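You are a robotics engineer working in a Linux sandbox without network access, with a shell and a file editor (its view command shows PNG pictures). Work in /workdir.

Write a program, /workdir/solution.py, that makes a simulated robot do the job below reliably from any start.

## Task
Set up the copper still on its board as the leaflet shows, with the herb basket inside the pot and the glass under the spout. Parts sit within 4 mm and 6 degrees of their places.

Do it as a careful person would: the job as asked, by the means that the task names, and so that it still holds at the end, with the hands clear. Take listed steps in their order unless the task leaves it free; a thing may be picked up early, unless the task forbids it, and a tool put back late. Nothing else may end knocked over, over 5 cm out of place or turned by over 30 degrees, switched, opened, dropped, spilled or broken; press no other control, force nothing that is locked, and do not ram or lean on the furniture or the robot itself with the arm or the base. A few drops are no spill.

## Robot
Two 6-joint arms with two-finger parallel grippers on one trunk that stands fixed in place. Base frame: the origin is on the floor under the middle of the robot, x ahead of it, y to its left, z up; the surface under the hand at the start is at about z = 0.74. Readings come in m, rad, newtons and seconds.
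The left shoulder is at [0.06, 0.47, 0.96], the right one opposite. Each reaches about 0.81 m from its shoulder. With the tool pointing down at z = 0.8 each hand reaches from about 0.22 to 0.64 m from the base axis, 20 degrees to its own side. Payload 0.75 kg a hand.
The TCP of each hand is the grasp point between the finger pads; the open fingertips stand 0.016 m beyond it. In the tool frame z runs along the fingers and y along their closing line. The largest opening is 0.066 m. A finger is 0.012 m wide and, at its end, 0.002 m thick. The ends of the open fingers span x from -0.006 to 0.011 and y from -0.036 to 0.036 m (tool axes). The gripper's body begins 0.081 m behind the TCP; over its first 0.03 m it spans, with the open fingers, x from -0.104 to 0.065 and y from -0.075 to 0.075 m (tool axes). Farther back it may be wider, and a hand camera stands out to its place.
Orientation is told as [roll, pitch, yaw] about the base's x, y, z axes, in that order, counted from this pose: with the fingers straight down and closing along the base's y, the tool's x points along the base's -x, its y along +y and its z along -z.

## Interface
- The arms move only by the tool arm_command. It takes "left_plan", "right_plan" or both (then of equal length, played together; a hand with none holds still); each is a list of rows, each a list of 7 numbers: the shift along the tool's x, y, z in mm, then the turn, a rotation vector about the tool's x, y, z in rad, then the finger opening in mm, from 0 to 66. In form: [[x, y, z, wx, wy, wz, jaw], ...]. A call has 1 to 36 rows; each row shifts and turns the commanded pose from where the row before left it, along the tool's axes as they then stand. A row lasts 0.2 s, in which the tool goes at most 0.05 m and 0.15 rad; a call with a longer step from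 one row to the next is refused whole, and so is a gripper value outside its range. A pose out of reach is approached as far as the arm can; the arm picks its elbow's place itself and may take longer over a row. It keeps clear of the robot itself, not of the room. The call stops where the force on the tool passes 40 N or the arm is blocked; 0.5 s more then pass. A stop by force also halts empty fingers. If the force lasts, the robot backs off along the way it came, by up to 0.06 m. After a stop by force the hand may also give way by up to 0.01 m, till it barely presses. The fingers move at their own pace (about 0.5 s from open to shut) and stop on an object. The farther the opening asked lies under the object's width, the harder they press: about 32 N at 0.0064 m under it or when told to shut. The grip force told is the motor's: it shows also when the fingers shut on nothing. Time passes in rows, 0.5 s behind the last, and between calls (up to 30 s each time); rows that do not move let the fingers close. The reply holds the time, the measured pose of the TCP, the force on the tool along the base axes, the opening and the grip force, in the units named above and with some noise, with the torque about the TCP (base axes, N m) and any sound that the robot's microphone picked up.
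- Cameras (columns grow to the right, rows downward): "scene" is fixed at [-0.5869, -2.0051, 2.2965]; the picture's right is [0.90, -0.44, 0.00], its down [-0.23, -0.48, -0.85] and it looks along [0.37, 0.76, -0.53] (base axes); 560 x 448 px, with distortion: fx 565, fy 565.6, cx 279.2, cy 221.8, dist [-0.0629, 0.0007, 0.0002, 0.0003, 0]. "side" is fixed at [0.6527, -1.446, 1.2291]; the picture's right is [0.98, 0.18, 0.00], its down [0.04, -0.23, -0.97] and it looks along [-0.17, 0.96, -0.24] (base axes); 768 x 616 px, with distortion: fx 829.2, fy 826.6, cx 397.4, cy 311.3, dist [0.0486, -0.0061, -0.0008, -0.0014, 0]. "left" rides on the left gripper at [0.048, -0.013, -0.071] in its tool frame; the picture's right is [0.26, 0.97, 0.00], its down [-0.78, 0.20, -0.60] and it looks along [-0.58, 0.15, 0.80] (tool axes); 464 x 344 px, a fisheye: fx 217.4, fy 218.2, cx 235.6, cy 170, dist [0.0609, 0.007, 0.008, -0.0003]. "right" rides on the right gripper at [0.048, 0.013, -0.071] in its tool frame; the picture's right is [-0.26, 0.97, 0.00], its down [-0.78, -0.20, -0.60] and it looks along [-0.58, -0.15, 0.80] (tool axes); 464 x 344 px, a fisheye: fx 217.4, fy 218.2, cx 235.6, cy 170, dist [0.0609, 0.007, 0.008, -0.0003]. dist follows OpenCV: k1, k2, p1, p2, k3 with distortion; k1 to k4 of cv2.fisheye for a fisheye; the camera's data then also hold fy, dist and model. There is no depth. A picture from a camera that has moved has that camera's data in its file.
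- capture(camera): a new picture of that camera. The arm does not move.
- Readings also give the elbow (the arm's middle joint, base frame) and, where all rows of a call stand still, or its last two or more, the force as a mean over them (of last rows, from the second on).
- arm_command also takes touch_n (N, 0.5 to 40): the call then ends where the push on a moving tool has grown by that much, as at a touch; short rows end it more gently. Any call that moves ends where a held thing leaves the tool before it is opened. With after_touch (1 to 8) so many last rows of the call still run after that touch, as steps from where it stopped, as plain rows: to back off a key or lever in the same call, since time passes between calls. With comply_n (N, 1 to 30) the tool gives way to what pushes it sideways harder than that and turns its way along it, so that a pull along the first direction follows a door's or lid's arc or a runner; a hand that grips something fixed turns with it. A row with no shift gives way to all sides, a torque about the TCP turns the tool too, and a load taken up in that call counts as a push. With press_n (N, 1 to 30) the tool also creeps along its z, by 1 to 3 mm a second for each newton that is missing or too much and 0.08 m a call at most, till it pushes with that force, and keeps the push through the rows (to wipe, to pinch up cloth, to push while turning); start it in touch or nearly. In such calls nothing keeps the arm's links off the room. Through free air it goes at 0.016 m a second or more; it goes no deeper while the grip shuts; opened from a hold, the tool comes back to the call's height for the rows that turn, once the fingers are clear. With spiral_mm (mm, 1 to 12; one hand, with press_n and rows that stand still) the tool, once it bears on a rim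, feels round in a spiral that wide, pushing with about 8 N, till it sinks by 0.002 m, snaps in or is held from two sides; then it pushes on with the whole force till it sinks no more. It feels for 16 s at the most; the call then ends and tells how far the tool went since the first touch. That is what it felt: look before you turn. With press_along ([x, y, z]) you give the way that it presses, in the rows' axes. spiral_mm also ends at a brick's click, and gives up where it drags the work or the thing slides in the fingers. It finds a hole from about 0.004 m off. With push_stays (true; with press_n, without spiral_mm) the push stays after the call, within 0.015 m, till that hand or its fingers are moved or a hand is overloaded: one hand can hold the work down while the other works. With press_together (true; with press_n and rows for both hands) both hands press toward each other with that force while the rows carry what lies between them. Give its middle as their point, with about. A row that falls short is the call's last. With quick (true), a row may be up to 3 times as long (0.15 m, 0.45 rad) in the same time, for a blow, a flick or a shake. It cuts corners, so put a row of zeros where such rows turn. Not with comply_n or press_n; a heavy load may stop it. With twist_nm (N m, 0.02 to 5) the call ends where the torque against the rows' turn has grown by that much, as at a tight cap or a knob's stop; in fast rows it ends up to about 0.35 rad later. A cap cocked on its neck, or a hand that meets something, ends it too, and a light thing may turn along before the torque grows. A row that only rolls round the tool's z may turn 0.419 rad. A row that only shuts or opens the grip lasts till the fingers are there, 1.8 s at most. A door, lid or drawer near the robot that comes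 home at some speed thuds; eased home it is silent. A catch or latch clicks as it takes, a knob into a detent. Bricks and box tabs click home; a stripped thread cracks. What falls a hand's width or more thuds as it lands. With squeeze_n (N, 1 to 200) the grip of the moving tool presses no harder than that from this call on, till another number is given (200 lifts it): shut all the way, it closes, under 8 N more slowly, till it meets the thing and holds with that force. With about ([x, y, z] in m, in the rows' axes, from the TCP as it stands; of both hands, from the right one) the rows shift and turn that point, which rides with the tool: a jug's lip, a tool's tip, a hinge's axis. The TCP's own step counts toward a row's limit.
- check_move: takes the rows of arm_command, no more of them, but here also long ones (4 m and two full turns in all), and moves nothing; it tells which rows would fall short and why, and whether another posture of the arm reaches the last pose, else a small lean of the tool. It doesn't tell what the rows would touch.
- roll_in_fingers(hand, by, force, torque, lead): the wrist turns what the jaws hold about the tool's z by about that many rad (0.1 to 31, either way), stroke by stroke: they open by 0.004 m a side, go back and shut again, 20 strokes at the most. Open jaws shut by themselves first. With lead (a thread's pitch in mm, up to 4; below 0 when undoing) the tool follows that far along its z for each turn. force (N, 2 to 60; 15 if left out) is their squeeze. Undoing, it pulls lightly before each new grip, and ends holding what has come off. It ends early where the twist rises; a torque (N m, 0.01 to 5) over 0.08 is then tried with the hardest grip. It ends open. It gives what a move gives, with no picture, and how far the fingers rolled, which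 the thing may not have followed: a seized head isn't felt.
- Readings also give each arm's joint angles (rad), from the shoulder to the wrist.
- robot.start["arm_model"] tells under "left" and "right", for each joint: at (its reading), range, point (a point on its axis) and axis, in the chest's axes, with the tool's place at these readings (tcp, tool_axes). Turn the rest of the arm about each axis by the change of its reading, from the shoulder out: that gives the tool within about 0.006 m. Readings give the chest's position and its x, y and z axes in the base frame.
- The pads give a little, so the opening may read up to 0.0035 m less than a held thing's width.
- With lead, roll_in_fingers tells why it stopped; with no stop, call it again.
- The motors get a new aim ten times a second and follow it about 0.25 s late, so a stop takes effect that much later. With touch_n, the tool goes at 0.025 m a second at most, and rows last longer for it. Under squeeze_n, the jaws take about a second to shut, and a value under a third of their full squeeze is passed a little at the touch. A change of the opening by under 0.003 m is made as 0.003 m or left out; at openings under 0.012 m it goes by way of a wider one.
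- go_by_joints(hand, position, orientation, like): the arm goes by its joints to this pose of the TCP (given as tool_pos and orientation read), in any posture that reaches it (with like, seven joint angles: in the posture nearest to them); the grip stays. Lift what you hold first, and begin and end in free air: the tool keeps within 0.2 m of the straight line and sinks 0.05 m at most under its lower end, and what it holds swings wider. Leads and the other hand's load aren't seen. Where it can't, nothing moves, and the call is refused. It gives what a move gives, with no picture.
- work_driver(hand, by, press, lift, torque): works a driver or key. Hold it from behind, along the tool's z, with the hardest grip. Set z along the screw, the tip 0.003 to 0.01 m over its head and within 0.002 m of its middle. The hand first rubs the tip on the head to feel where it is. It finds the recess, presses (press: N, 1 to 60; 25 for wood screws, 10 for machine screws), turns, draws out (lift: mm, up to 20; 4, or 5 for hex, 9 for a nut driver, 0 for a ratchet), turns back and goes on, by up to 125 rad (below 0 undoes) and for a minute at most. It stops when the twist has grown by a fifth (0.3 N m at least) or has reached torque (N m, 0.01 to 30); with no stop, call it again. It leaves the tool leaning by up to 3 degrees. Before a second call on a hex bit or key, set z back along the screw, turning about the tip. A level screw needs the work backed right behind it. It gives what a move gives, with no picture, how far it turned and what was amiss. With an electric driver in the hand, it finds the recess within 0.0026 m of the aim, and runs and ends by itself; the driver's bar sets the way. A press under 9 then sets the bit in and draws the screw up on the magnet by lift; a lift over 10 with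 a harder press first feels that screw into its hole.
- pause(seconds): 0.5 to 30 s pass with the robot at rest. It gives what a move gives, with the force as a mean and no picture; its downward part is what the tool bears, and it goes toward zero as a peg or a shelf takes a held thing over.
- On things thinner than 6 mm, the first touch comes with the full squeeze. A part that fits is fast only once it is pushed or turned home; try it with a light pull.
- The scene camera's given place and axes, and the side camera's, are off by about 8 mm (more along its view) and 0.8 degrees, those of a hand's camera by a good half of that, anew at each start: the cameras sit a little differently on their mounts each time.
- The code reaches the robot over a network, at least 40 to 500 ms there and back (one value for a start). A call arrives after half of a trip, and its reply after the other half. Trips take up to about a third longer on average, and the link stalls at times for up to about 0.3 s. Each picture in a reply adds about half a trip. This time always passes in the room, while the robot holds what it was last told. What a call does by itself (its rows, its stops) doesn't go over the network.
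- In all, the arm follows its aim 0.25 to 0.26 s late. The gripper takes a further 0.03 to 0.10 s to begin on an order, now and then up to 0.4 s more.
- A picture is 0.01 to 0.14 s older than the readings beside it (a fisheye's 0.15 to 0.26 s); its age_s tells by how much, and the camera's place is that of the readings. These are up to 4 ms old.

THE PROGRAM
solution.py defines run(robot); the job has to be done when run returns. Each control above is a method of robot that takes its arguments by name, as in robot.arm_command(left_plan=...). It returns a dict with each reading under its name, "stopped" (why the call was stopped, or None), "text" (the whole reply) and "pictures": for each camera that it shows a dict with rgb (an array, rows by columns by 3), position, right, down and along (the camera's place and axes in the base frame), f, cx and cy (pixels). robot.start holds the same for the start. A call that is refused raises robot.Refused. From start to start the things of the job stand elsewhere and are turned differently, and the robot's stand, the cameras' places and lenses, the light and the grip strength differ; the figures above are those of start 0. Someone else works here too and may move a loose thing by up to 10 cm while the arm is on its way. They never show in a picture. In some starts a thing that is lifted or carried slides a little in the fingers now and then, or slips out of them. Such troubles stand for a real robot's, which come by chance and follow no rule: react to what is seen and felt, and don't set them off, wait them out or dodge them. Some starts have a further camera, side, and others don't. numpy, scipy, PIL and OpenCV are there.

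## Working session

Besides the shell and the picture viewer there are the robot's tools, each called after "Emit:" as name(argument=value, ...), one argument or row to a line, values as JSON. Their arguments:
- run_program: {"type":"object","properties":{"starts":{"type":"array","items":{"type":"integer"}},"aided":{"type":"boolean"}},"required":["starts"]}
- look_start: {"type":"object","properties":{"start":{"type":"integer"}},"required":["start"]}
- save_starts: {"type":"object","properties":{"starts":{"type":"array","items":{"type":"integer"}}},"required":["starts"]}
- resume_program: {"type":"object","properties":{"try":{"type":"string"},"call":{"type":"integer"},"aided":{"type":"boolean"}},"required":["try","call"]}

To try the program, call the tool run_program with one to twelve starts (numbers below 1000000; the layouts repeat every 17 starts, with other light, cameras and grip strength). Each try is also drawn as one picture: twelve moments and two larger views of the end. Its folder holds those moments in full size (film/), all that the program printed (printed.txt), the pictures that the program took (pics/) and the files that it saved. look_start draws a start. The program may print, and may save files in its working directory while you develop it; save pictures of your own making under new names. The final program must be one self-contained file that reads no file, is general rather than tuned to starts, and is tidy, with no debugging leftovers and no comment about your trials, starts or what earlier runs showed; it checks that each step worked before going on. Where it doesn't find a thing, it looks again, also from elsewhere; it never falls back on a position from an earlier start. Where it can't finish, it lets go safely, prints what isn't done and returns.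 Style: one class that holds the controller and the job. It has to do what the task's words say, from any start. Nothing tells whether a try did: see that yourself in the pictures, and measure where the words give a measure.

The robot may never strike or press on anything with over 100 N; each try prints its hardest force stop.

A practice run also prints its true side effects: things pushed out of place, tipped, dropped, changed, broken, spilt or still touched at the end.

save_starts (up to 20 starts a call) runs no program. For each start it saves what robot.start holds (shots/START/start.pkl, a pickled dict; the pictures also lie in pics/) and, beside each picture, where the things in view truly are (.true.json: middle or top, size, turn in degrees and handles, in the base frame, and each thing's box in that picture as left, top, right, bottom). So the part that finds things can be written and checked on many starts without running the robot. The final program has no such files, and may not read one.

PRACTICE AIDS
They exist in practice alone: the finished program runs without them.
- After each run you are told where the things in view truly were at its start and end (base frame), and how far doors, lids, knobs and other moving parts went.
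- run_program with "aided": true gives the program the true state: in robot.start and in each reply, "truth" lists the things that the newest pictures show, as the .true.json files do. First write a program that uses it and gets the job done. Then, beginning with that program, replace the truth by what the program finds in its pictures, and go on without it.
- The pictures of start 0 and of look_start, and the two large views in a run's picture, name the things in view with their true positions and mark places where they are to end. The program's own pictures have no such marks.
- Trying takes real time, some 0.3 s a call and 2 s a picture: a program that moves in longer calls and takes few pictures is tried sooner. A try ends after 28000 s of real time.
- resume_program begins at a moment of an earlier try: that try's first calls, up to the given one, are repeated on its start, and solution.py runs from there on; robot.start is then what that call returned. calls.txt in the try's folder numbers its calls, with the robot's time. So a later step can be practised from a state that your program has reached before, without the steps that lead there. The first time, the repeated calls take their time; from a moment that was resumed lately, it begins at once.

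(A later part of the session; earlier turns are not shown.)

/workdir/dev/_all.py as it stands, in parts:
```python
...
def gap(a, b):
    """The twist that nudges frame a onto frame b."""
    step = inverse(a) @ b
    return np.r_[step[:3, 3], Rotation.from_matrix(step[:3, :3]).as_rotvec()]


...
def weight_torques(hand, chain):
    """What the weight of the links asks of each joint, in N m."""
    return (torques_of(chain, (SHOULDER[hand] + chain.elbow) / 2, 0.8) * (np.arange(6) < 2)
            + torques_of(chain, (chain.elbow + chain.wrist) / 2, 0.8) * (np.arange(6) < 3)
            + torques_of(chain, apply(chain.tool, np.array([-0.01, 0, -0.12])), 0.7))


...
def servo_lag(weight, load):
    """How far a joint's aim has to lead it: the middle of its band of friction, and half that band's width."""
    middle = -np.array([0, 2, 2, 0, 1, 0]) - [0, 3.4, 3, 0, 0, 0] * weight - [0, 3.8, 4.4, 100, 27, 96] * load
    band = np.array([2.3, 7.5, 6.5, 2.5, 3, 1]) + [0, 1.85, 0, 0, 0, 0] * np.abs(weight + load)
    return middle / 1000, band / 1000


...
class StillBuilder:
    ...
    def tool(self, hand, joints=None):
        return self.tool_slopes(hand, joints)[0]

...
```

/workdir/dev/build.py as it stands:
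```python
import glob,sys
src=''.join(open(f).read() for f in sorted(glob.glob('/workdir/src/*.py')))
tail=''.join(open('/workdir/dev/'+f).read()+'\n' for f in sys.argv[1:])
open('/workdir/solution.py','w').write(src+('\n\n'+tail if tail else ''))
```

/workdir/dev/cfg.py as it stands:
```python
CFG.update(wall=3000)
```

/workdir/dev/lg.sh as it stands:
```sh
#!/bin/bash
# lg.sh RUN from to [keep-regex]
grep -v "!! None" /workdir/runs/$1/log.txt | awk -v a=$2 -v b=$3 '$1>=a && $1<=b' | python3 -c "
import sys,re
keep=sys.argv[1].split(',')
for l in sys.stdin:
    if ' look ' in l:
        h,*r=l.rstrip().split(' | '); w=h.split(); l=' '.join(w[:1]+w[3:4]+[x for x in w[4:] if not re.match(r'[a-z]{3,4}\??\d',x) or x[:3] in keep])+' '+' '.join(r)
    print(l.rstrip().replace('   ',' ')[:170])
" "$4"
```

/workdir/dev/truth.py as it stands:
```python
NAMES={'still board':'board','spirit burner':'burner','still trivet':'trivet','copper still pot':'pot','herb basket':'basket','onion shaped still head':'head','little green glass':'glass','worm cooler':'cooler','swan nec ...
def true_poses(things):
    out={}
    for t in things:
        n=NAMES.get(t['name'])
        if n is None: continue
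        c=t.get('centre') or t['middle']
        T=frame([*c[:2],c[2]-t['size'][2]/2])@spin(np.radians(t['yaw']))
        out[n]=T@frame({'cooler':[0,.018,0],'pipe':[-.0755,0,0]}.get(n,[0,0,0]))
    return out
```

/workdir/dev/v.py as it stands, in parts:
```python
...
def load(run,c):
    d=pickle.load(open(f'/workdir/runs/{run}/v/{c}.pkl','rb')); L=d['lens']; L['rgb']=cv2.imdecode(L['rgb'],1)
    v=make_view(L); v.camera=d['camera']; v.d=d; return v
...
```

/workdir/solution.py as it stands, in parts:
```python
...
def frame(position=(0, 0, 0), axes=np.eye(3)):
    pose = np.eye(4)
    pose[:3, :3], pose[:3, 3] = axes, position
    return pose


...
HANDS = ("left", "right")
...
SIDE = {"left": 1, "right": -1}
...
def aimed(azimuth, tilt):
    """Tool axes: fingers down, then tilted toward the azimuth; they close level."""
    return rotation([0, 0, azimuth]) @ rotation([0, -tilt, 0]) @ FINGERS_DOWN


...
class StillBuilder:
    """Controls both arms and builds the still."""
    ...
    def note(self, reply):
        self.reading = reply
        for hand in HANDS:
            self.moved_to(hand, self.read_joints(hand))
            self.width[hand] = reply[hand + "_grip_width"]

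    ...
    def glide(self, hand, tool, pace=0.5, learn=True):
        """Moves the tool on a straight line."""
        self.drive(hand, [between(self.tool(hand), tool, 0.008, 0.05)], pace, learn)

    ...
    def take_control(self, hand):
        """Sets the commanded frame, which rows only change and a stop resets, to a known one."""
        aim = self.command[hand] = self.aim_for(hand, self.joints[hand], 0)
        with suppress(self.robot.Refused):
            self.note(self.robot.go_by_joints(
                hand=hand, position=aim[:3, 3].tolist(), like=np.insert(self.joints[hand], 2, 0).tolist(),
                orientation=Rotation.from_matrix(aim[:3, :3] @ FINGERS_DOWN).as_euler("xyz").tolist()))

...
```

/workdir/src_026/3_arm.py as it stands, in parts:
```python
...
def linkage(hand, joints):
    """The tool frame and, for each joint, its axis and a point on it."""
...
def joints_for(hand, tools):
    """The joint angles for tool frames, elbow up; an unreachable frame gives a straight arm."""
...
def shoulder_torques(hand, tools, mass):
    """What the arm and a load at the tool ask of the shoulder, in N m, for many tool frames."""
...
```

```bash
cd /workdir; dev/lg.sh 027_start124 520 591 the,pip | cut -c1-140 | grep -v "watch az"; for s in 103 106 109; do ls runs/027_start$s | tr '\n' ' '; tail -3 runs/027_start$s/log.txt; ls -l --time-style=full-iso runs/027_start$s/log.txt; done; dmesg 2>/dev/null | tail -3
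```

```text
520 r pipe89 seat (-0.5 0.6 -0.3) yaw -0.0 lean 0.5 true z920 tilt 0 d(1.1 4.7 -0.0)
520 t1140 ===== thermometer wall 2181
520 t1140 PICK right thermometer tilt 7 at (0.0 0.0 36.5) from (48.4 -31.7 74.0) q (0.3 0.5 1.8 0.0 0.7 -0.1)
523 r ther63 lean 0.0 true z740 tilt 0 d(0.7 4.1 -0.1)
524 t1163  drive r 1 err (4.4 0.3 5.2) 0.4deg F(6.1 1.1 3.5)
525 r ther60 lean 0.0 true z740 tilt 0 d(0.7 4.1 -0.1)
528 r ther76 lean 0.0 true z740 tilt 0 d(0.7 4.2 -0.1)
531 t1171  MOVED thermometer (1.0 2.0 -11.0) yaw 13.0 tilt 64
531 r ther?22 lean 0.0 true z729 tilt 64 d(-0.3 2.2 10.9)
532 r ther?29 lean 0.0 true z729 tilt 64 d(-0.3 2.2 10.9)
533 t1175  drive r 1 err (-3.5 -2.9 -10.2) 1.1deg F(3.8 1.1 -5.2)
533 t1175 FAIL in pick Lost('the thermometer is not where it was')
533 t1175 FAIL in advance Lost('the thermometer is not where it was')
533 t1175 RECOVER
534 t1176 jaw l 40 -> 40.0 F 0.1
535 t1178 jaw r 60 -> 60.0 F 0.1
536 t1182  drive r 1 err (2.5 0.2 -5.4) 0.2deg F(8.0 2.5 1.9)
537 t1185  drive r 1 err (2.0 3.8 -5.1) 0.3deg F(3.6 -1.3 1.1)
537 t1185 LOSE thermometer
537 t1185 FIND_AGAIN thermometer
539 r
541 r pipe76
544 r
544 t1208 PICK right thermometer tilt 25 at (0.0 0.0 36.5) from (49.4 -33.4 74.1) q (0.2 0.7 1.6 0.5 1.0 -2.1)
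547 r pipe84 ther70 lean 65.2 true z729 tilt 64 d(8.1 -12.6 12.5)
549 r ther80 lean 64.6 true z729 tilt 64 d(8.3 -12.2 12.1)
551 r ther80 lean 64.3 true z729 tilt 64 d(8.4 -11.9 11.8)
556 r ther85 lean 64.2 true z729 tilt 64 d(8.4 -11.8 11.6)
561 t1248 jaw r 0 -> 32.3 F 32.9
563 r ther91 grip (0.2 0.6 34.9) w32.3 lean 64.0 true z746 tilt 65 d(9.0 -11.2 11.4)
563 t1250 INSERT right thermometer
565 t1262  drive r 2 err (5.8 -3.5 -7.0) 1.0deg F(1.0 0.6 -2.0)
566 r ther88 grip (0.1 0.4 35.0) w32.3 seat (5.1 -3.7 30.1) lean 0.5 true z1066 tilt 1 d(0.6 4.5 0.1)
568 l pipe90 ther89 grip (0.1 0.3 35.0) w32.3 seat (4.6 -4.1 31.9) lean 0.8 true z1067 tilt 1 d(0.2 4.1 0.9)
570 t1272  drive r 1 err (2.0 -1.5 -4.4) 1.0deg F(-7.8 -7.1 -2.0)
572 t1276  drive r 1 err (1.4 -0.8 -4.8) 0.9deg F(-8.7 -5.6 -1.4)
573 r ther90 grip (0.0 0.3 35.0) w32.3 seat (1.0 -1.8 23.4) lean 0.9 true z1059 tilt 2 d(0.6 4.4 0.4)
574 t1280  drive l 2 err (1.0 0.5 -5.3) 0.8deg F(-2.4 3.3 -6.1)
575 l pipe86 ther93 grip (0.0 0.3 35.0) w32.3 seat (1.4 -1.9 24.5) lean 0.9 true z1060 tilt 2 d(1.0 4.4 0.6)
577 r ther90 grip (0.0 0.3 35.0) w32.3 seat (0.2 -1.4 23.9) lean 0.9 true z1059 tilt 2 d(0.8 3.9 0.9)
578 l pipe87 ther96 grip (0.0 0.3 35.0) w32.3 seat (0.2 -1.4 23.8) lean 0.9 true z1060 tilt 2 d(0.8 4.0 -0.1)
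582 t1290  drive r 1 err (-2.6 2.6 -6.4) 1.0deg F(-11.9 -6.0 -2.0)
583 t1290  MOVED pipe (2.0 -2.0 2.0) yaw 0.0 tilt 2
583 r pipe58 ther88 grip (0.1 0.6 34.9) w32.3 seat (-3.4 1.9 17.6) lean 1.1 true z1054 tilt 2 d(0.3 4.3 -0.3)
584 l pipe?48 ther97 grip (0.1 0.7 34.8) w32.3 seat (-3.4 1.9 17.6) lean 1.1 true z1054 tilt 2 d(0.4 4.3 -0.3)
589 t1298  MOVED head (-2.0 0.0 0.0) yaw 6.0 tilt 0
589 t1298  MOVED pipe (1.0 -16.0 -12.0) yaw -346.0 tilt 11
589 r pipe?48 ther90 grip (0.1 0.7 34.8) w32.3 seat (-1.9 0.5 20.8) lean 1.0 true z1057 tilt 2 d(0.8 3.9 -0.1)
590 l pipe?36 ther93 grip (0.1 0.7 34.8) w32.3 seat (-1.8 0.6 20.9) lean 1.0 true z1057 tilt 2 d(-0.1 4.0 0.0)
591 r pipe79 ther91 grip (0.1 0.7 34.8) w32.3 seat (3.9 6.8 20.6) lean 0.9 true z1057 tilt 2 d(0.3 4.0 0.5)
log.txt pics printed.txt solution.py st v 2 t2 SURVEY
2 t2 TOUR
42 t96    drive r 1 err (1.1 1.2 -3.6) 0.5deg F(24.5 3.2 5.1)
-rw-r--r-- 1 agent agent 84 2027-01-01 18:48:31.227438970 +0000 runs/027_start103/log.txt
log.txt pics printed.txt solution.py st v 2 t2 SURVEY
2 t2 TOUR
-rw-r--r-- 1 agent agent 22 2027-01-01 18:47:07.667435446 +0000 runs/027_start106/log.txt
log.txt pics printed.txt solution.py st v 2 t2 SURVEY
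2 t2 TOUR
-rw-r--r-- 1 agent agent 22 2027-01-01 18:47:11.524163568 +0000 runs/027_start109/log.txt
```

```bash
cd /workdir/dev; export OMP_NUM_THREADS=1 OPENBLAS_NUM_THREADS=1; grep -n "def servo_lag" -A12 ../src/3_arm.py; grep -n "def shoulder_torques" -A8 ../src/3_arm.py;  grep -n "def strain" -A12 ../src/3_arm.py; cat > z16.py <<'EOF'
from q2 import *
run,a,b=sys.argv[1],int(sys.argv[2]),int(sys.argv[3])
f=lambda x:' '.join(f'{v*1e3:4.0f}' for v in x)
for d in pickle.load(open(f'/workdir/runs/{run}/st/drives.pkl','rb')):
    if a<=d['n']<=b and 'q1' in d and d['hand'][0]==sys.argv[4]:
        aim=joints_for(d['hand'],d['cmd'])
        print(d['n']+1,'want',f((d['want']-d['q0'])[:3]),'| got',f((d['q1']-d['q0'])[:3]),'| aim-q',f((aim-d['q1'])[:3]),'| lag',f(d['lag'][0][:3]),'/',f(d['lag'][1][:3]),'q',d['q1'][1:3].round(2),'T',shoulder_torques(d['hand'],linkage(d['hand'],d['q1']).tool,.02).round(1))
EOF
python z16.py 027_start124 563 625 r
```

```text
87:def servo_lag(weight, load):
88-    """How far a joint's aim has to lead it: the middle of its band of friction, and half that band's width."""
89-    middle = -np.array([0, 2, 2, 0, 1, 0]) - [0, 3.4, 3, 0, 0, 0] * weight - [0, 3.8, 4.4, 100, 27, 96] * load
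90-    band = np.array([2.3, 7.5, 6.5, 2.5, 3, 1]) + [0, 1.85, 0, 0, 0, 0] * np.abs(weight + load)
91-    return middle / 1000, band / 1000
92-
93-
94-# The finger on the tool's +y side; y counts from the opening at the fingertips.
95-FINGER_PIECES = [
96-    [(-2, 0, 16), (8, 0, 16), (-2, 2, 16), (8, 2, 16), (19, 5.5, -38), (19, 25.7, -38),
97-     (-27, 7, -54), (-27, 14, -54), (-12, 26, -54), (19, 31, -54)],
98-    [(x, y, z) for x, z in [(19.5, -38), (24, -45), (26, -52), (24, -58), (0, -58)] for y in (6.5, 31)],
99-    [(x, y, z) for x in (-28, 20) for y in (7, 34) for z in (-54, -90)],
77:def shoulder_torques(hand, tools, mass):
78-    """What the arm and a load at the tool ask of the shoulder, in N m, for many tool frames."""
79-    joints = joints_for(hand, tools) * SENSE[hand]
80-    outward = np.stack([np.cos(joints[..., 0]), np.sin(joints[..., 0])], -1)
81-    elbow = np.linalg.norm(UPPER_ARM) * np.sin(joints[..., 1] + CROOK)
82-    wrist, palm, load = ((((tools @ [0, 0, -back, 1])[..., :2] - SHOULDER[hand][:2]) * outward).sum(-1)
83-                         for back in (WRIST, 0.12, 0))
84-    return 9.8 * (0.8 * elbow + 0.4 * wrist + 0.7 * palm + mass * load)
85-
56:def strain(joints, spare=0.0):
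57-    """How awkward postures are: infinite at the limits, and near a straight elbow or wrist."""
58-    bend, wrist = joints[..., 2] - CROOK, joints[..., 4]
59-    room = np.minimum(joints - JOINT_LOW, JOINT_HIGH - joints).min(-1)
60-    cost = (6 * np.maximum(1.0 - bend, 0) ** 2 + 8 * np.maximum(0.55 - wrist, 0) ** 2 + (room < 0.04)
61-            + 4 * np.maximum(0.5 - room, 0) ** 2 + np.abs(joints) @ [0, 0, 0, 0.03, 0, 0.02])
62-    return np.where((bend > 0.36 + spare) & (wrist > 0.2 + spare) & (room > 0.012 + 0.6 * spare), cost, np.inf)
63-
64-
65-def torques_of(chain, centre, mass):
66-    arms = centre - chain.points
67-    return 9.8 * mass * (chain.axes[:, 1] * arms[:, 0] - chain.axes[:, 0] * arms[:, 1])
68-
564 want  411   95 -729 | got  404  113 -747 | aim-q   -6  -96   41 | lag   13  -44   31 /  -40  -50   41 q [0.78 0.86] T 8.6
569 want    8   -5   28 | got    4   -1   21 | aim-q   -9  -86   34 | lag   13  -50   31 /  -40  -50   50 q [0.78 0.88] T 8.6
570 want    4   -5    8 | got    1   -1    3 | aim-q   -9  -85   35 | lag   16  -50   36 /  -40  -50   50 q [0.78 0.88] T 8.6
571 want    3   -4    5 | got    2   -1   -3 | aim-q   -9  -85   39 | lag   19  -50   40 /  -40  -50   50 q [0.77 0.88] T 8.6
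572 want    2   -3    8 | got   -0    1    5 | aim-q   -8  -85   36 | lag   20  -50   45 /  -40  -50   50 q [0.78 0.89] T 8.6
576 want    3   -2    7 | got    2    0    1 | aim-q   -8  -84   41 | lag   21  -50   47 /  -40  -50   50 q [0.77 0.89] T 8.6
579 want    3   -0    7 | got   -0    2    0 | aim-q   -6  -83   43 | lag   22  -50   50 /  -40  -50   50 q [0.77 0.89] T 8.6
580 want    3   -2    7 | got    3    1    1 | aim-q   -8  -84   42 | lag   24  -50   50 /  -40  -50   50 q [0.78 0.89] T 8.6
581 want   -0   -3    6 | got   -2   -2    5 | aim-q   -7  -83   37 | lag   24  -50   50 /  -40  -50   50 q [0.77 0.9 ] T 8.6
582 want    2   -1    1 | got    7   -1    9 | aim-q  -13  -82   28 | lag   24  -50   50 /  -40  -50   50 q [0.77 0.9 ] T 8.6
585 want   -4   -0  -11 | got  -10    1  -10 | aim-q   -5  -82   32 | lag   20  -50   44 /  -40  -50   50 q [0.77 0.9 ] T 8.6
586 want    5   -1   -1 | got    7    0   -3 | aim-q  -10  -82   35 | lag   20  -50   44 /  -36  -50   49 q [0.77 0.89] T 8.6
587 want   -2   -1    2 | got   -5   -0   -1 | aim-q   -6  -82   36 | lag   19  -50   44 /  -36  -50   50 q [0.77 0.89] T 8.6
588 want    3   -1    3 | got    5   -1    4 | aim-q  -10  -82   33 | lag   19  -50   46 /  -34  -50   50 q [0.77 0.9 ] T 8.6
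595 want   28  -83  150 | got   28  -73  151 | aim-q   -8  -90   33 | lag   17  -50   45 /  -34  -50   50 q [0.7  1.05] T 8.3
596 want   -0  -10    0 | got   -1   -1    2 | aim-q   -8  -89   33 | lag   17  -50   45 /  -34  -50   50 q [0.7  1.05] T 8.3
597 want    0   -9   -1 | got   -1   -1    0 | aim-q   -7  -88   32 | lag   17  -50   45 /  -34  -50   50 q [0.7  1.05] T 8.3
598 want    1   -8   -2 | got    3   -1    0 | aim-q  -10  -88   31 | lag   17  -50   45 /  -34  -50   49 q [0.7  1.05] T 8.3
604 want   10  -32   51 | got   13  -24   55 | aim-q  -12  -88   29 | lag   16  -50   45 /  -34  -50   48 q [0.67 1.1 ] T 8.2
605 want   -3   -9   -3 | got  -11   -0   -2 | aim-q   -2  -88   30 | lag   14  -50   42 /  -34  -50   48 q [0.67 1.1 ] T 8.2
606 want    8   -8   -1 | got    7   -1    1 | aim-q   -6  -87   29 | lag   14  -50   42 /  -28  -50   47 q [0.67 1.1 ] T 8.2
607 want    1   -7   -2 | got    3   -2   -1 | aim-q   -8  -85   29 | lag   15  -50   42 /  -28  -50   45 q [0.67 1.1 ] T 8.2
616 want   -0   -2    2 | got   -3   -1    3 | aim-q   -4  -82   29 | lag   14  -50   42 /  -28  -50   45 q [0.67 1.1 ] T 8.2
617 want    3   -2   -1 | got    4   -1    0 | aim-q   -8  -80   29 | lag   14  -50   41 /  -28  -50   45 q [0.67 1.1 ] T 8.2
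618 want   -1   -1   -1 | got   -5   -0   -1 | aim-q   -3  -80   29 | lag   13  -50   41 /  -28  -50   44 q [0.66 1.1 ] T 8.2
619 want    4   -0    0 | got    4   -0    1 | aim-q   -6  -80   28 | lag   13  -50   41 /  -25  -50   44 q [0.66 1.1 ] T 8.2
622 want    1    1   -4 | got    2    3   -4 | aim-q   -7  -82   30 | lag   13  -50   41 /  -25  -50   44 q [0.67 1.1 ] T 8.2
623 want   -1   -2    1 | got   -5   -0    1 | aim-q   -2  -81   29 | lag   13  -50   41 /  -25  -50   44 q [0.67 1.1 ] T 8.2
624 want    4   -2   -0 | got    8   -1    3 | aim-q   -9  -80   27 | lag   13  -50   41 /  -22  -50   44 q [0.66 1.11] T 8.2
625 want   -4   -1   -3 | got   -7   -0   -1 | aim-q   -3  -80   28 | lag   10  -50   41 /  -22  -50   44 q [0.66 1.11] T 8.2
```

```bash
cd /workdir/dev; export OMP_NUM_THREADS=1 OPENBLAS_NUM_THREADS=1; cat > z17.py <<'EOF'
import pickle,glob,numpy as np
for f in sorted(glob.glob('/workdir/runs/02[4567]_*/st/drives.pkl')):
    D=pickle.load(open(f,'rb')); s=f.split('/')[3][:13].ljust(13); big=0
    for h in ('left','right'):
        L=np.array([d['lag'] for d in D if d['hand']==h]); m=np.abs(L).max((0,1))*1e3; sat=(np.abs(L)>.0495).any(1).mean(0)*100
        s+=f' {h[0]} max '+' '.join(f'{v:3.0f}' for v in m)+' sat% '+' '.join(f'{v:2.0f}' for v in sat); big=max(big,m.max())
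    if big>48: print(s)
EOF
python z17.py; python z16.py 027_start124 86 125 l | cut -c1-150
```

```text
025_start55   l max   6   6  20  36  11  40 sat%  0  0  0  0  0  0 r max  32  49  22  23  16  27 sat%  0  0  0  0  0  0
025_start56   l max   5 149 118  27 114  33 sat%  0  6 12  0  8  0 r max   8   7  13  31  12  13 sat%  0  0  0  0  0  0
025_start60   l max   5  10  14  16   9  20 sat%  0  0  0  0  0  0 r max   8  10  15  19  10  57 sat%  0  0  0  0  0  5
026_start107  l max  10  18  27  17  14  22 sat%  0  0  0  0  0  0 r max  50  35  33  50  15  50 sat% 22  0  0 14  0  1
026_start77   l max   6  12  22  17  10  23 sat%  0  0  0  0  0  0 r max  50  23  30  23  17  50 sat%  3  0  0  0  0  3
026_start90   l max   6  10  20  21   8  25 sat%  0  0  0  0  0  0 r max  10  15  14  33  23  50 sat%  0  0  0  0  0 12
027_start105  l max  25   8  22  20  11  18 sat%  0  0  0  0  0  0 r max   7  10  20  50  15  17 sat%  0  0  0  3  0  0
027_start124  l max  17  16  23  25  21  24 sat%  0  0  0  0  0  0 r max  50  50  50  50  30  50 sat% 19 82 17 48  0 41
88 want -381 -398  258 | got -382 -399  259 | aim-q    2  -25    3 | lag    2   -6   10 /   -1    1   17 q [0.53 1.54] T 6.3
90 want   32   44  157 | got   31   36  158 | aim-q    1  -17    3 | lag    2   -6    9 /    0    2   17 q [0.57 1.7 ] T 6.1
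92 want   23   10   78 | got   23   12   77 | aim-q    1  -24    6 | lag    2   -1    8 /    0    2   17 q [0.58 1.77] T 6.0
94 want   23    7   65 | got   25    4   67 | aim-q   -1  -18    3 | lag    2   -2    9 /    0    2   17 q [0.58 1.84] T 5.8
97 want    0  -44    0 | got   -1  -43    3 | aim-q    1  -23    2 | lag    0    0    7 /    0    2   17 q [0.54 1.85] T 5.8
99 want  451  482 -1076 | got  449  491 -1076 | aim-q    3  -43   -3 | lag    0    0    7 /    0    2   17 q [1.03 0.77] T 9.0
104 want   -4    8   -2 | got   -3    5   -2 | aim-q    0  -35   -3 | lag    0   -6    7 /    2    2   16 q [1.04 0.76] T 9.0
105 want   -1    3   -0 | got    0    5   -2 | aim-q   -1  -39   -1 | lag    0   -4    7 /    1    2   16 q [1.04 0.76] T 9.0
106 want   -1   -2    2 | got   -2   -2    2 | aim-q    1  -37   -3 | lag    0   -5    7 /    0    2   16 q [1.04 0.76] T 9.0
110 want    0   -1   -1 | got   -1   -1   -1 | aim-q    2  -37   -3 | lag    0   -5    7 /    1    2   16 q [1.04 0.76] T 9.0
111 want    1    0    0 | got    1    1   -3 | aim-q    1  -38    0 | lag    0   -5    7 /    1    2   16 q [1.04 0.76] T 9.0
112 want    0   -1    3 | got    0    1   -3 | aim-q    1  -39    3 | lag    1   -5    7 /    1    2   16 q [1.04 0.75] T 9.0
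113 want    0   -2    6 | got   -0   -3    7 | aim-q    1  -37   -1 | lag    1   -5   12 /    1    0   16 q [1.04 0.76] T 9.0
116 want    1   -1   16 | got    1    0   14 | aim-q    1  -39    0 | lag    1   -5   11 /    1    1   16 q [1.04 0.77] T 9.0
119 want   -1   -7   11 | got   -0   -3   18 | aim-q    0  -42   -8 | lag    1   -5   12 /    1    0   16 q [1.03 0.8 ] T 9.0
120 want   -0   -4   -7 | got   -1   -1   -2 | aim-q    1  -42   -9 | lag    1   -5    7 /    1   -2   16 q [1.03 0.8 ] T 9.0
121 want    0   -2   -6 | got    0   -2  -13 | aim-q    1  -41    2 | lag    1   -5    7 /    1   -4   12 q [1.03 0.78] T 9.0
122 want    0   -1    7 | got   -0   -1    5 | aim-q    1  -40   -0 | lag    1   -5    7 /    1   -5   17 q [1.03 0.79] T 9.0
125 want   -6   29  -69 | got   -9   32  -69 | aim-q    3  -43   -2 | lag    1   -5    9 /    1   -5   17 q [1.06 0.72] T 9.1
126 want    3   -3    1 | got    0   -1   -4 | aim-q    4  -44    2 | lag    1   -7    9 /    3   -5   18 q [1.06 0.72] T 9.1
```

```bash
cd /workdir/dev; export OMP_NUM_THREADS=1 OPENBLAS_NUM_THREADS=1; cat > z18.py <<'EOF'
from q2 import *
run,h=sys.argv[1:3]; f=lambda x:' '.join(f'{v*1e3:4.0f}' for v in x); last=None; k=0
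for d in pickle.load(open(f'/workdir/runs/{run}/st/drives.pkl','rb')):
    if 'q1' in d and d['hand'][0]==h:
        hand=d['hand']; ch=linkage(hand,d['q1']); mid,band=servo_lag(weight_torques(hand,ch),np.zeros(6))
        r=joints_for(hand,d['cmd'])-d['q1']-mid; e=gap(linkage(hand,d['q1']+mid).tool,d['cmd']); R=ch.tool[:3,:3]
        if np.abs(r[[0,1,2]]).max()>.028: k+=1
        if last is not None and k in (1,2,3,4) : 
            if k==1: print(last)
            print(d['n']+1,'res',f(r),'world',f(R@e[:3]),f(R@e[3:]),'q',d['q1'].round(2),d['load'])
        last=f"{d['n']+1} res {f(r)} world {f(R@e[:3])} {f(R@e[3:])} q {d['q1'].round(2)} {d['load']}"
EOF
for a in "027_start124 r" "026_start107 r" "026_start77 r" "025_start56 l"; do echo $a; python z18.py $a | head -6; done; grep "!!" ../runs/027_start124/log.txt | cut -c1-230 | head -20
```

```text
027_start124 r
153 res    3  -11   20  -17   18   16 world   -1   -6    0   -9   -8  -13 q [ 1.11  0.55  1.54 -1.43  0.48  1.66] None
161 res   -7  -34   22   -4   10    6 world   -9   -4   -0   -2   -3  -13 q [ 0.12 -0.56  2.   -0.01  1.42 -0.08] None
164 res   -3  -42   39    7  -21   -4 world   -0   -4   14   10  -18  -15 q [ 0.58  0.8   1.22  0.68  0.54 -1.02] None
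171 res    6  -32   23  -33   28   25 world   -1   -5   14    5  -29  -14 q [ 1.1   0.56  1.55 -1.42  0.46  1.66] None
193 res  -31  -62   29   15    8  -12 world  -14   -6    5   14  -24  -18 q [ 0.14 -0.55  1.99 -0.04  1.43 -0.05] None
026_start107 r
154 res   -4  -22   16   -6   -2   -1 world    2   -3    9    4   -8   -1 q [ 1.15  0.8   1.01 -0.81  1.1   1.39] None
172 res  -31  -10   -3   16    1  -33 world   -1   -5    3    7  -11    2 q [ 0.14 -0.59  2.01 -0.02  1.43 -0.05] None
172 res  -31  -10   -3   16    1  -33 world   -1   -5    3    7  -11    2 q [ 0.14 -0.59  2.01 -0.02  1.43 -0.05] None
188 res  -12  -22   11   10    9   -9 world    2   -6    9    7   -2   -4 q [ 0.58  0.7   1.2   0.57  0.6  -0.9 ] None
193 res   -2  -24   30  -11   -7    9 world    0   -4    6    2   -7    0 q [ 1.19  0.79  0.91 -1.02  0.96  1.29] None
216 res  -31  -18    7   17    2  -30 world   -3   -4    2    8   -8    0 q [ 0.13 -0.58  2.   -0.03  1.42 -0.06] None
026_start77 r
511 res    3   -5   14    2    6    1 world   -6    1   -1   -0   15    0 q [ 0.12  0.51  1.53 -0.01  1.12 -1.94] None
513 res   -1  -11   30    2   -4   -4 world   -6    3    0    8   10   -2 q [-0.49  0.71  1.54  0.67  1.75 -2.5 ] None
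513 res   -1  -11   30    2   -4   -4 world   -6    3    0    8   10   -2 q [-0.49  0.71  1.54  0.67  1.75 -2.5 ] None
515 res   10  -14   13   11   -2   -1 world   -3    3    1    5   -2    1 q [-0.16 -0.11  2.57  1.48  0.5  -1.98] None
515 res   10  -14   13   11   -2   -1 world   -3    3    1    5   -2    1 q [-0.16 -0.11  2.57  1.48  0.5  -1.98] None
517 res    4  -10   10    7   13   -9 world   -4   -2    3  -12    4   -5 q [ 0.58  0.44  2.11 -1.43  1.04  2.49] None
025_start56 l
104 res   -2  -12   16   20    2  -20 world   -1    1    3   -5   -1   -2 q [ 0.59  1.14  0.91  1.27  0.46 -1.56] burner
105 res   -1  -13   31   42   -6  -40 world   -2    2   -0   -5    2    4 q [ 0.59  1.14  0.89  1.25  0.47 -1.54] burner
106 res    1  -10   31   28   -4  -24 world   -4    2   -3    1   10    3 q [ 0.59  1.14  0.9   1.27  0.47 -1.57] burner
107 res    2  -13   25   21   -2  -19 world   -3    0    1   -2    5   -0 q [ 0.59  1.14  0.91  1.27  0.46 -1.57] burner
110 res    2  -13   20    8   -0   -3 world   -3    0    2   -1    7    0 q [ 0.59  1.14  0.91  1.29  0.46 -1.59] burner
111 res    1   -4   15    4   -2   -5 world   -3    1   -3    5    7   -0 q [ 0.59  1.13  0.92  1.29  0.46 -1.58] burner
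127 t328    !! stopped in row 4 (left hand): the force on the tool passed its limit at 40 N (the readings are from after the stop); the commanded pose is now the measured one ['stopped in row 4 (left hand): the force on the tool p
142 t364    !! stopped in row 4 (left hand): the force on the tool passed its limit at 40 N (the readings are from after the stop); the commanded pose is now the measured one ['stopped in row 4 (left hand): the force on the tool p
157 t403    !! stopped in row 3 (left hand): the force on the tool passed its limit at 40 N (the readings are from after the stop); the commanded pose is now the measured one ['stopped in row 3 (left hand): the force on the tool p
167 t428    !! stopped in row 3 (left hand): the force on the tool passed its limit at 40 N (the readings are from after the stop); the commanded pose is now the measured one ['stopped in row 3 (left hand): the force on the tool p
173 t439    !! stopped in row 3 (left hand): the force on the tool passed its limit at 40 N (the readings are from after the stop); the commanded pose is now the measured one ['stopped in row 3 (left hand): the force on the tool p
687 t1518    !! None ['heard: thud, thud, thud']Traceback (most recent call last):
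  File "/workdir/dev/z18.py", line 10, in <module>
    print(d['n']+1,'res',f(r),'world',f(R@e[:3]),f(R@e[3:]),'q',d['q1'].round(2),d['load'])
    ~~~~~^^^^^^^^^^^^^^^^^^^^^^^^^^^^^^^^^^^^^^^^^^^^^^^^^^^^^^^^^^^^^^^^^^^^^^^^^^^^^^^^^^
BrokenPipeError: [Errno 32] Broken pipe
```

```bash
cd /workdir; cat > dev/tail_x.py <<'EOF'
def run(robot):
    B=StillBuilder(robot); np.set_printoptions(precision=1,suppress=True,linewidth=200)
    def show(t): print(t,*[f"{h[0]} {np.array(B.reading[h+'_tool_pos'])*1e3}" for h in HANDS],str(B.reading.get('stopped'))[:60])
    show('start')
    for h in HANDS: B.take_control(h); show('take '+h)
    for h in HANDS: B.glide(h,frame([.55,.25*SIDE[h],1.08],aimed(0,.8)),1); show('out '+h)
    for i in range(3): B.take_control('left'); show('take left')
    B.note(robot.pause(seconds=1)); show('pause')
    for i in range(3):
        B.note(robot.arm_command(left_plan=[[0,8*(-1)**i,0,0,0,0,66]]*4,touch_n=.5)); show('touch left')
        B.note(robot.pause(seconds=1)); show('pause')
    for i in range(2):
        B.note(robot.arm_command(left_plan=[[0,0,45,0,0,0,66]]*8)); show('far left'); print([l[:150] for l in B.reading['text'].split('\n') if 'reach' in l])
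        B.note(robot.pause(seconds=1)); show('pause'); B.take_control('left'); show('take left')
        B.note(robot.arm_command(left_plan=[[0,0,-30,0,0,0,66]]*4)); show('back left'); break
EOF
sed -i 's/\[\[0,0,45,0,0,0,66\]\]\*8/[[35,0,30,0,0,0,66]]*6/; s/\[\[0,0,-30,0,0,0,66\]\]\*4/[[-20,0,-20,0,0,0,66]]*4/' dev/tail_x.py; sed -i 's/\[\[35,0,30/[[-33,0,33/; s/\[\[-20,0,-20/[[20,0,-20/' dev/tail_x.py; python dev/build.py tail_x.py; tail -3 solution.py
```

```text
        B.note(robot.pause(seconds=1)); show('pause'); B.take_control('left'); show('take left')
        B.note(robot.arm_command(left_plan=[[20,0,-20,0,0,0,66]]*4)); show('back left'); break
```

Emit:
run_program(
  starts=[124],
  aided=true,
)

```text
start 124: the program ran to its end; ended at 28 s after 18 calls; force stops 0; side effects: none; picture: runs/028_start124/film.png
truly, at the start (base frame, m): still board middle [0.546, 0.04, 0.798], turned 176.0 degrees; spirit burner middle [0.332, 0.143, 0.761], turned -32.0 degrees; still trivet middle [0.306, 0.375, 0.773], turned 33.0 degrees; copper still pot middle [0.545, 0.291, 0.792], turned -71.0 degrees; herb basket middle [0.699, 0.274, 0.772], turned -146.0 degrees; onion shaped still head middle [0.646, 0.506, 0.791], turned 121.0 degrees; little green glass middle [0.349, -0.111, 0.767], turned -49.0 degrees; worm cooler middle [0.402, -0.396, 0.788], turned -2.0 degrees; swan neck pipe middle [0.595, -0.295, 0.82], turned -66.0 degrees; dial thermometer middle [0.483, -0.321, 0.761], turned 4.0 degrees; thermometer holder middle [0.465, -0.185, 0.753], turned -90.0 degrees; pipe rest middle [0.597, -0.299, 0.791], turned -66.0 degrees
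truly, at the end (base frame, m): still board middle [0.546, 0.04, 0.798], turned 176.0 degrees; spirit burner middle [0.332, 0.143, 0.761], turned -32.0 degrees; still trivet middle [0.306, 0.375, 0.773], turned 33.0 degrees; copper still pot middle [0.545, 0.291, 0.792], turned -71.0 degrees; herb basket middle [0.699, 0.274, 0.772], turned -146.0 degrees; onion shaped still head middle [0.646, 0.506, 0.791], turned 121.0 degrees; little green glass middle [0.349, -0.111, 0.767], turned -49.0 degrees; worm cooler middle [0.402, -0.396, 0.788], turned -2.0 degrees; swan neck pipe middle [0.595, -0.295, 0.82], turned -66.0 degrees; dial thermometer middle [0.483, -0.321, 0.761], turned 4.0 degrees; pipe rest middle [0.597, -0.299, 0.791], turned -66.0 degrees; thermometer holder middle [0.465, -0.185, 0.753], turned -90.0 degrees; yard rosemary jar lid middle [0.9, -0.33, 0.832], turned -90.0 degrees; leaflet middle [0.85, -0.032, 0.873], turned -84.0 degrees
start l [ 259.6  130.1 1103.8] r [ 339.5  -99.7 1015.8] None
take left l [ 259.8  130.1 1103.9] r [ 339.7  -99.7 1015.5] None
take right l [ 259.8  130.  1104.1] r [ 339.7  -99.6 1015.6] None
out left l [ 550.4  250.4 1080.9] r [ 339.8  -99.2 1016.6] None
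out right l [ 550.7  250.2 1081.9] r [ 551.4 -249.8 1080.1] None
take left l [ 550.7  250.  1082.1] r [ 551.4 -249.7 1080.2] None
take left l [ 550.8  250.  1082.4] r [ 551.3 -249.7 1080.3] None
take left l [ 550.9  250.  1082.8] r [ 551.3 -249.6 1080.5] None
pause l [ 551.   249.9 1083.3] r [ 551.2 -249.7 1080.6] None
touch left l [ 551.7  251.1 1083.7] r [ 551.3 -249.7 1080.8] stopped in row 1 (left hand): the force on the tool changed 
pause l [ 551.7  251.  1083.8] r [ 551.3 -249.8 1080.7] None
touch left l [ 551.   249.6 1083.7] r [ 551.2 -249.8 1080.6] stopped in row 1 (left hand): the force on the tool changed 
pause l [ 551.   249.7 1083.6] r [ 551.2 -249.8 1080.6] None
touch left l [ 551.4  250.8 1083.3] r [ 551.2 -249.8 1080.6] stopped in row 1 (left hand): the force on the tool changed 
pause l [ 551.3  250.7 1083.2] r [ 551.2 -249.8 1080.5] None
far left l [ 698.9  249.2 1095.5] r [ 551.2 -249.9 1080.5] None
['left hand out of reach, approached as far as the arm can: row 4 (row 4: the arm is stretched; short by 0.038 m and 0.0 rad)']
pause l [ 699.1  249.5 1096.5] r [ 551.2 -249.9 1080.5] None
take left l [ 699.   249.3 1095.1] r [ 551.2 -249.9 1080.5] None
back left l [ 588.7  249.5 1089.5] r [ 551.2 -249.9 1080.5] None
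```

```bash
cd /workdir/dev; export OMP_NUM_THREADS=1 OPENBLAS_NUM_THREADS=1; cat > z18.py <<'EOF'
from q2 import *
run,h,a,b=sys.argv[1:5]; f=lambda x:' '.join(f'{v*1e3:4.0f}' for v in x); prev=None
for d in pickle.load(open(f'/workdir/runs/{run}/st/drives.pkl','rb')):
    if 'q1' in d and d['hand'][0]==h:
        hand=d['hand']; ch=linkage(hand,d['q1']); mid,band=servo_lag(weight_torques(hand,ch),np.zeros(6))
        e=gap(linkage(hand,d['q1']+mid).tool,d['cmd']); R=ch.tool[:3,:3]
        if int(a)<=d['n']<=int(b): print(d['n']+1,'idle',f(d['q0']-prev),'| tool res',f(e),'| z',ch.tool[:3,3].round(2))
        prev=d['q1']
EOF
python z18.py 027_start124 r 60 240; grep -n "stopped in row" ../runs/027_start124/calls.txt | head -3 | cut -c1-300;  sed -n 126,131p ../runs/027_start124/calls.txt | cut -c1-200; grep "!!" ../runs/027_start124/log.txt | head -1 | cut -c200-700;  grep "!!" ../runs/026_start107/log.txt ../runs/026_start77/log.txt | cut -c1-110
```

```text
64 idle   -5   -6   -3    4    4    0 | tool res    1   -0   -1    2   -3   -3 | z [ 0.53 -0.09  0.81]
69 idle    0    0   -1   -0    1    1 | tool res    2    2    0   -7    1    6 | z [ 0.65 -0.19  0.92]
87 idle    0   -5    7    3   -1   -4 | tool res    3    0    2   -5    7   -1 | z [ 0.3  -0.44  1.1 ]
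102 idle    1   -2    3    1   -1   -1 | tool res    1    2    0   -5   -3    2 | z [ 0.57 -0.07  0.86]
108 idle    0   -0   -2    4    1   -3 | tool res    5   -3    1    9   10   -6 | z [0.42 0.04 0.93]
131 idle   -1   -2    6  -16   -1   17 | tool res    4    1   -2    5    3    9 | z [ 0.3  -0.44  1.09]
134 idle    0    0   -1   -0    1    0 | tool res   -2    1   -5    5    1    3 | z [ 0.57 -0.06  0.86]
138 idle    1   -1    0   -5    0    2 | tool res    3   -2   -2   12    5   -8 | z [0.42 0.04 0.93]
146 idle    0   -1    2   -6    1    6 | tool res    6    0   -2    3    0    3 | z [ 0.3  -0.44  1.1 ]
149 idle   -0   -1    2    0   -1   -0 | tool res   -5    0   -8    4  -11   -2 | z [ 0.57 -0.06  0.85]
153 idle   -1   -1   -3    1    4   -3 | tool res    2   -4   -3   17   -2   -4 | z [0.42 0.04 0.93]
161 idle    0   -1    4   -8    4   11 | tool res   10   -2   -3    6   -2   12 | z [ 0.3  -0.44  1.09]
164 idle   -1    1   -0    0    1   -1 | tool res   -6   -2  -13   19  -16    3 | z [ 0.57 -0.06  0.85]
171 idle    0   -2   -1   -1   -1    1 | tool res  -10   -4  -10   19  -26   -2 | z [0.42 0.04 0.92]
193 idle    1    0   -3   11    2   -8 | tool res   13   -4   -8   -4  -26   21 | z [ 0.3  -0.44  1.09]
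211 idle   -1   -1    2   -2    3   -1 | tool res  -19   -8  -22    2  -45   23 | z [ 0.57 -0.09  0.91]
217 idle   -3   -2   -1    3   -5    0 | tool res  -13   -0  -17   15  -17    2 | z [ 0.65 -0.11  0.9 ]
231 idle    1   -3    9   -1    1   -2 | tool res   12   -0   -9  -12  -31    8 | z [ 0.3  -0.45  1.09]
126 325.5 s arm_command
127 328.1 s arm_command
128 329.2 s go_by_joints
129 330.6 s arm_command
130 332.1 s arm_command
131 339.5 s arm_command
 hand): the force on the tool passed its limit at 40 N (the readings are from after the stop); the commanded pose is now the measured one']
../runs/026_start107/log.txt:117 t258    !! stopped in row 3 (left hand): the force on the tool passed its lim
../runs/026_start107/log.txt:123 t272    !! stopped in row 5 (left hand): the force on the tool passed its lim
../runs/026_start107/log.txt:137 t296    !! stopped in row 4 (left hand): the force on the tool passed its lim
../runs/026_start107/log.txt:143 t302    !! stopped in row 4 (left hand): the force on the tool passed its lim
../runs/026_start107/log.txt:167 t342    !! stopped in row 3 (left hand): the force on the tool passed its lim
../runs/026_start107/log.txt:666 t1223    !! None ['heard: thud']
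```

```bash
cd /workdir; cat > dev/tail_x.py <<'EOF'
def run(robot):
    B=StillBuilder(robot); np.set_printoptions(precision=1,suppress=True,linewidth=200)
    def show(t):
        why=str(B.reading.get('stopped'))[:50]
        B.note(robot.arm_command(right_plan=[[0,0,-30,0,0,0,66]]*2+[[0,0,30,0,0,0,66]]*2+[[0,0,0,0,0,0,66]]*3))
        print(t,np.array(B.reading['right_tool_pos'])*1e3,why)
    for h in HANDS: B.take_control(h)
    for h in HANDS: B.glide(h,frame([.55,.25*SIDE[h],1.08],aimed(0,.8)),1)
    print('lead',(B.command['right'][:3,3]-B.reading['right_tool_pos'])*1e3)
    show('plain'); show('plain')
    for i in range(2): B.take_control('left'); show('take left')
    for i in range(2): B.note(robot.arm_command(left_plan=[[0,8*(-1)**i,0,0,0,0,66]]*4,touch_n=.5)); show('touch left')
    B.take_control('right'); show('take right')
    for i in range(2):
        B.note(robot.arm_command(left_plan=[[-33,0,33,0,0,0,66]]*6)); show('far left'); B.take_control('left')
        B.note(robot.arm_command(left_plan=[[20,0,-20,0,0,0,66]]*4))
EOF
python dev/build.py tail_x.py
```

```text
(no output)
```

Emit:
run_program(
  starts=[124],
  aided=true,
)

```text
start 124: the program ran to its end; ended at 42 s after 24 calls; force stops 0; side effects: none; picture: runs/029_start124/film.png
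truly, at the start (base frame, m): still board middle [0.546, 0.04, 0.798], turned 176.0 degrees; spirit burner middle [0.332, 0.143, 0.761], turned -32.0 degrees; still trivet middle [0.306, 0.375, 0.773], turned 33.0 degrees; copper still pot middle [0.545, 0.291, 0.792], turned -71.0 degrees; herb basket middle [0.699, 0.274, 0.772], turned -146.0 degrees; onion shaped still head middle [0.646, 0.506, 0.791], turned 121.0 degrees; little green glass middle [0.349, -0.111, 0.767], turned -49.0 degrees; worm cooler middle [0.402, -0.396, 0.788], turned -2.0 degrees; swan neck pipe middle [0.595, -0.295, 0.82], turned -66.0 degrees; dial thermometer middle [0.483, -0.321, 0.761], turned 4.0 degrees; thermometer holder middle [0.465, -0.185, 0.753], turned -90.0 degrees; pipe rest middle [0.597, -0.299, 0.791], turned -66.0 degrees
truly, at the end (base frame, m): still board middle [0.546, 0.04, 0.798], turned 176.0 degrees; spirit burner middle [0.332, 0.143, 0.761], turned -32.0 degrees; still trivet middle [0.306, 0.375, 0.773], turned 33.0 degrees; copper still pot middle [0.545, 0.291, 0.792], turned -71.0 degrees; herb basket middle [0.699, 0.274, 0.772], turned -146.0 degrees; onion shaped still head middle [0.646, 0.506, 0.791], turned 121.0 degrees; little green glass middle [0.349, -0.111, 0.767], turned -49.0 degrees; worm cooler middle [0.402, -0.396, 0.788], turned -2.0 degrees; swan neck pipe middle [0.595, -0.295, 0.82], turned -66.0 degrees; dial thermometer middle [0.483, -0.321, 0.761], turned 4.0 degrees; pipe rest middle [0.597, -0.299, 0.791], turned -66.0 degrees; thermometer holder middle [0.465, -0.185, 0.753], turned -90.0 degrees
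lead [-1.2 -0.1 17.9]
plain [ 545.9 -250.7 1088.4] None
plain [ 546.5 -250.4 1088.4] None
take left [ 546.7 -251.4 1088.4] None
take left [ 546.7 -250.3 1089.4] None
touch left [ 542.  -251.6 1093.7] stopped in row 2 (left hand): the force on the too
touch left [ 537.8 -252.8 1096.4] stopped in row 2 (left hand): the force on the too
take right [ 533.7 -254.3 1105.2] None
far left [ 534.1 -254.7 1105.2] None
far left [ 534.  -253.8 1105.7] None
```

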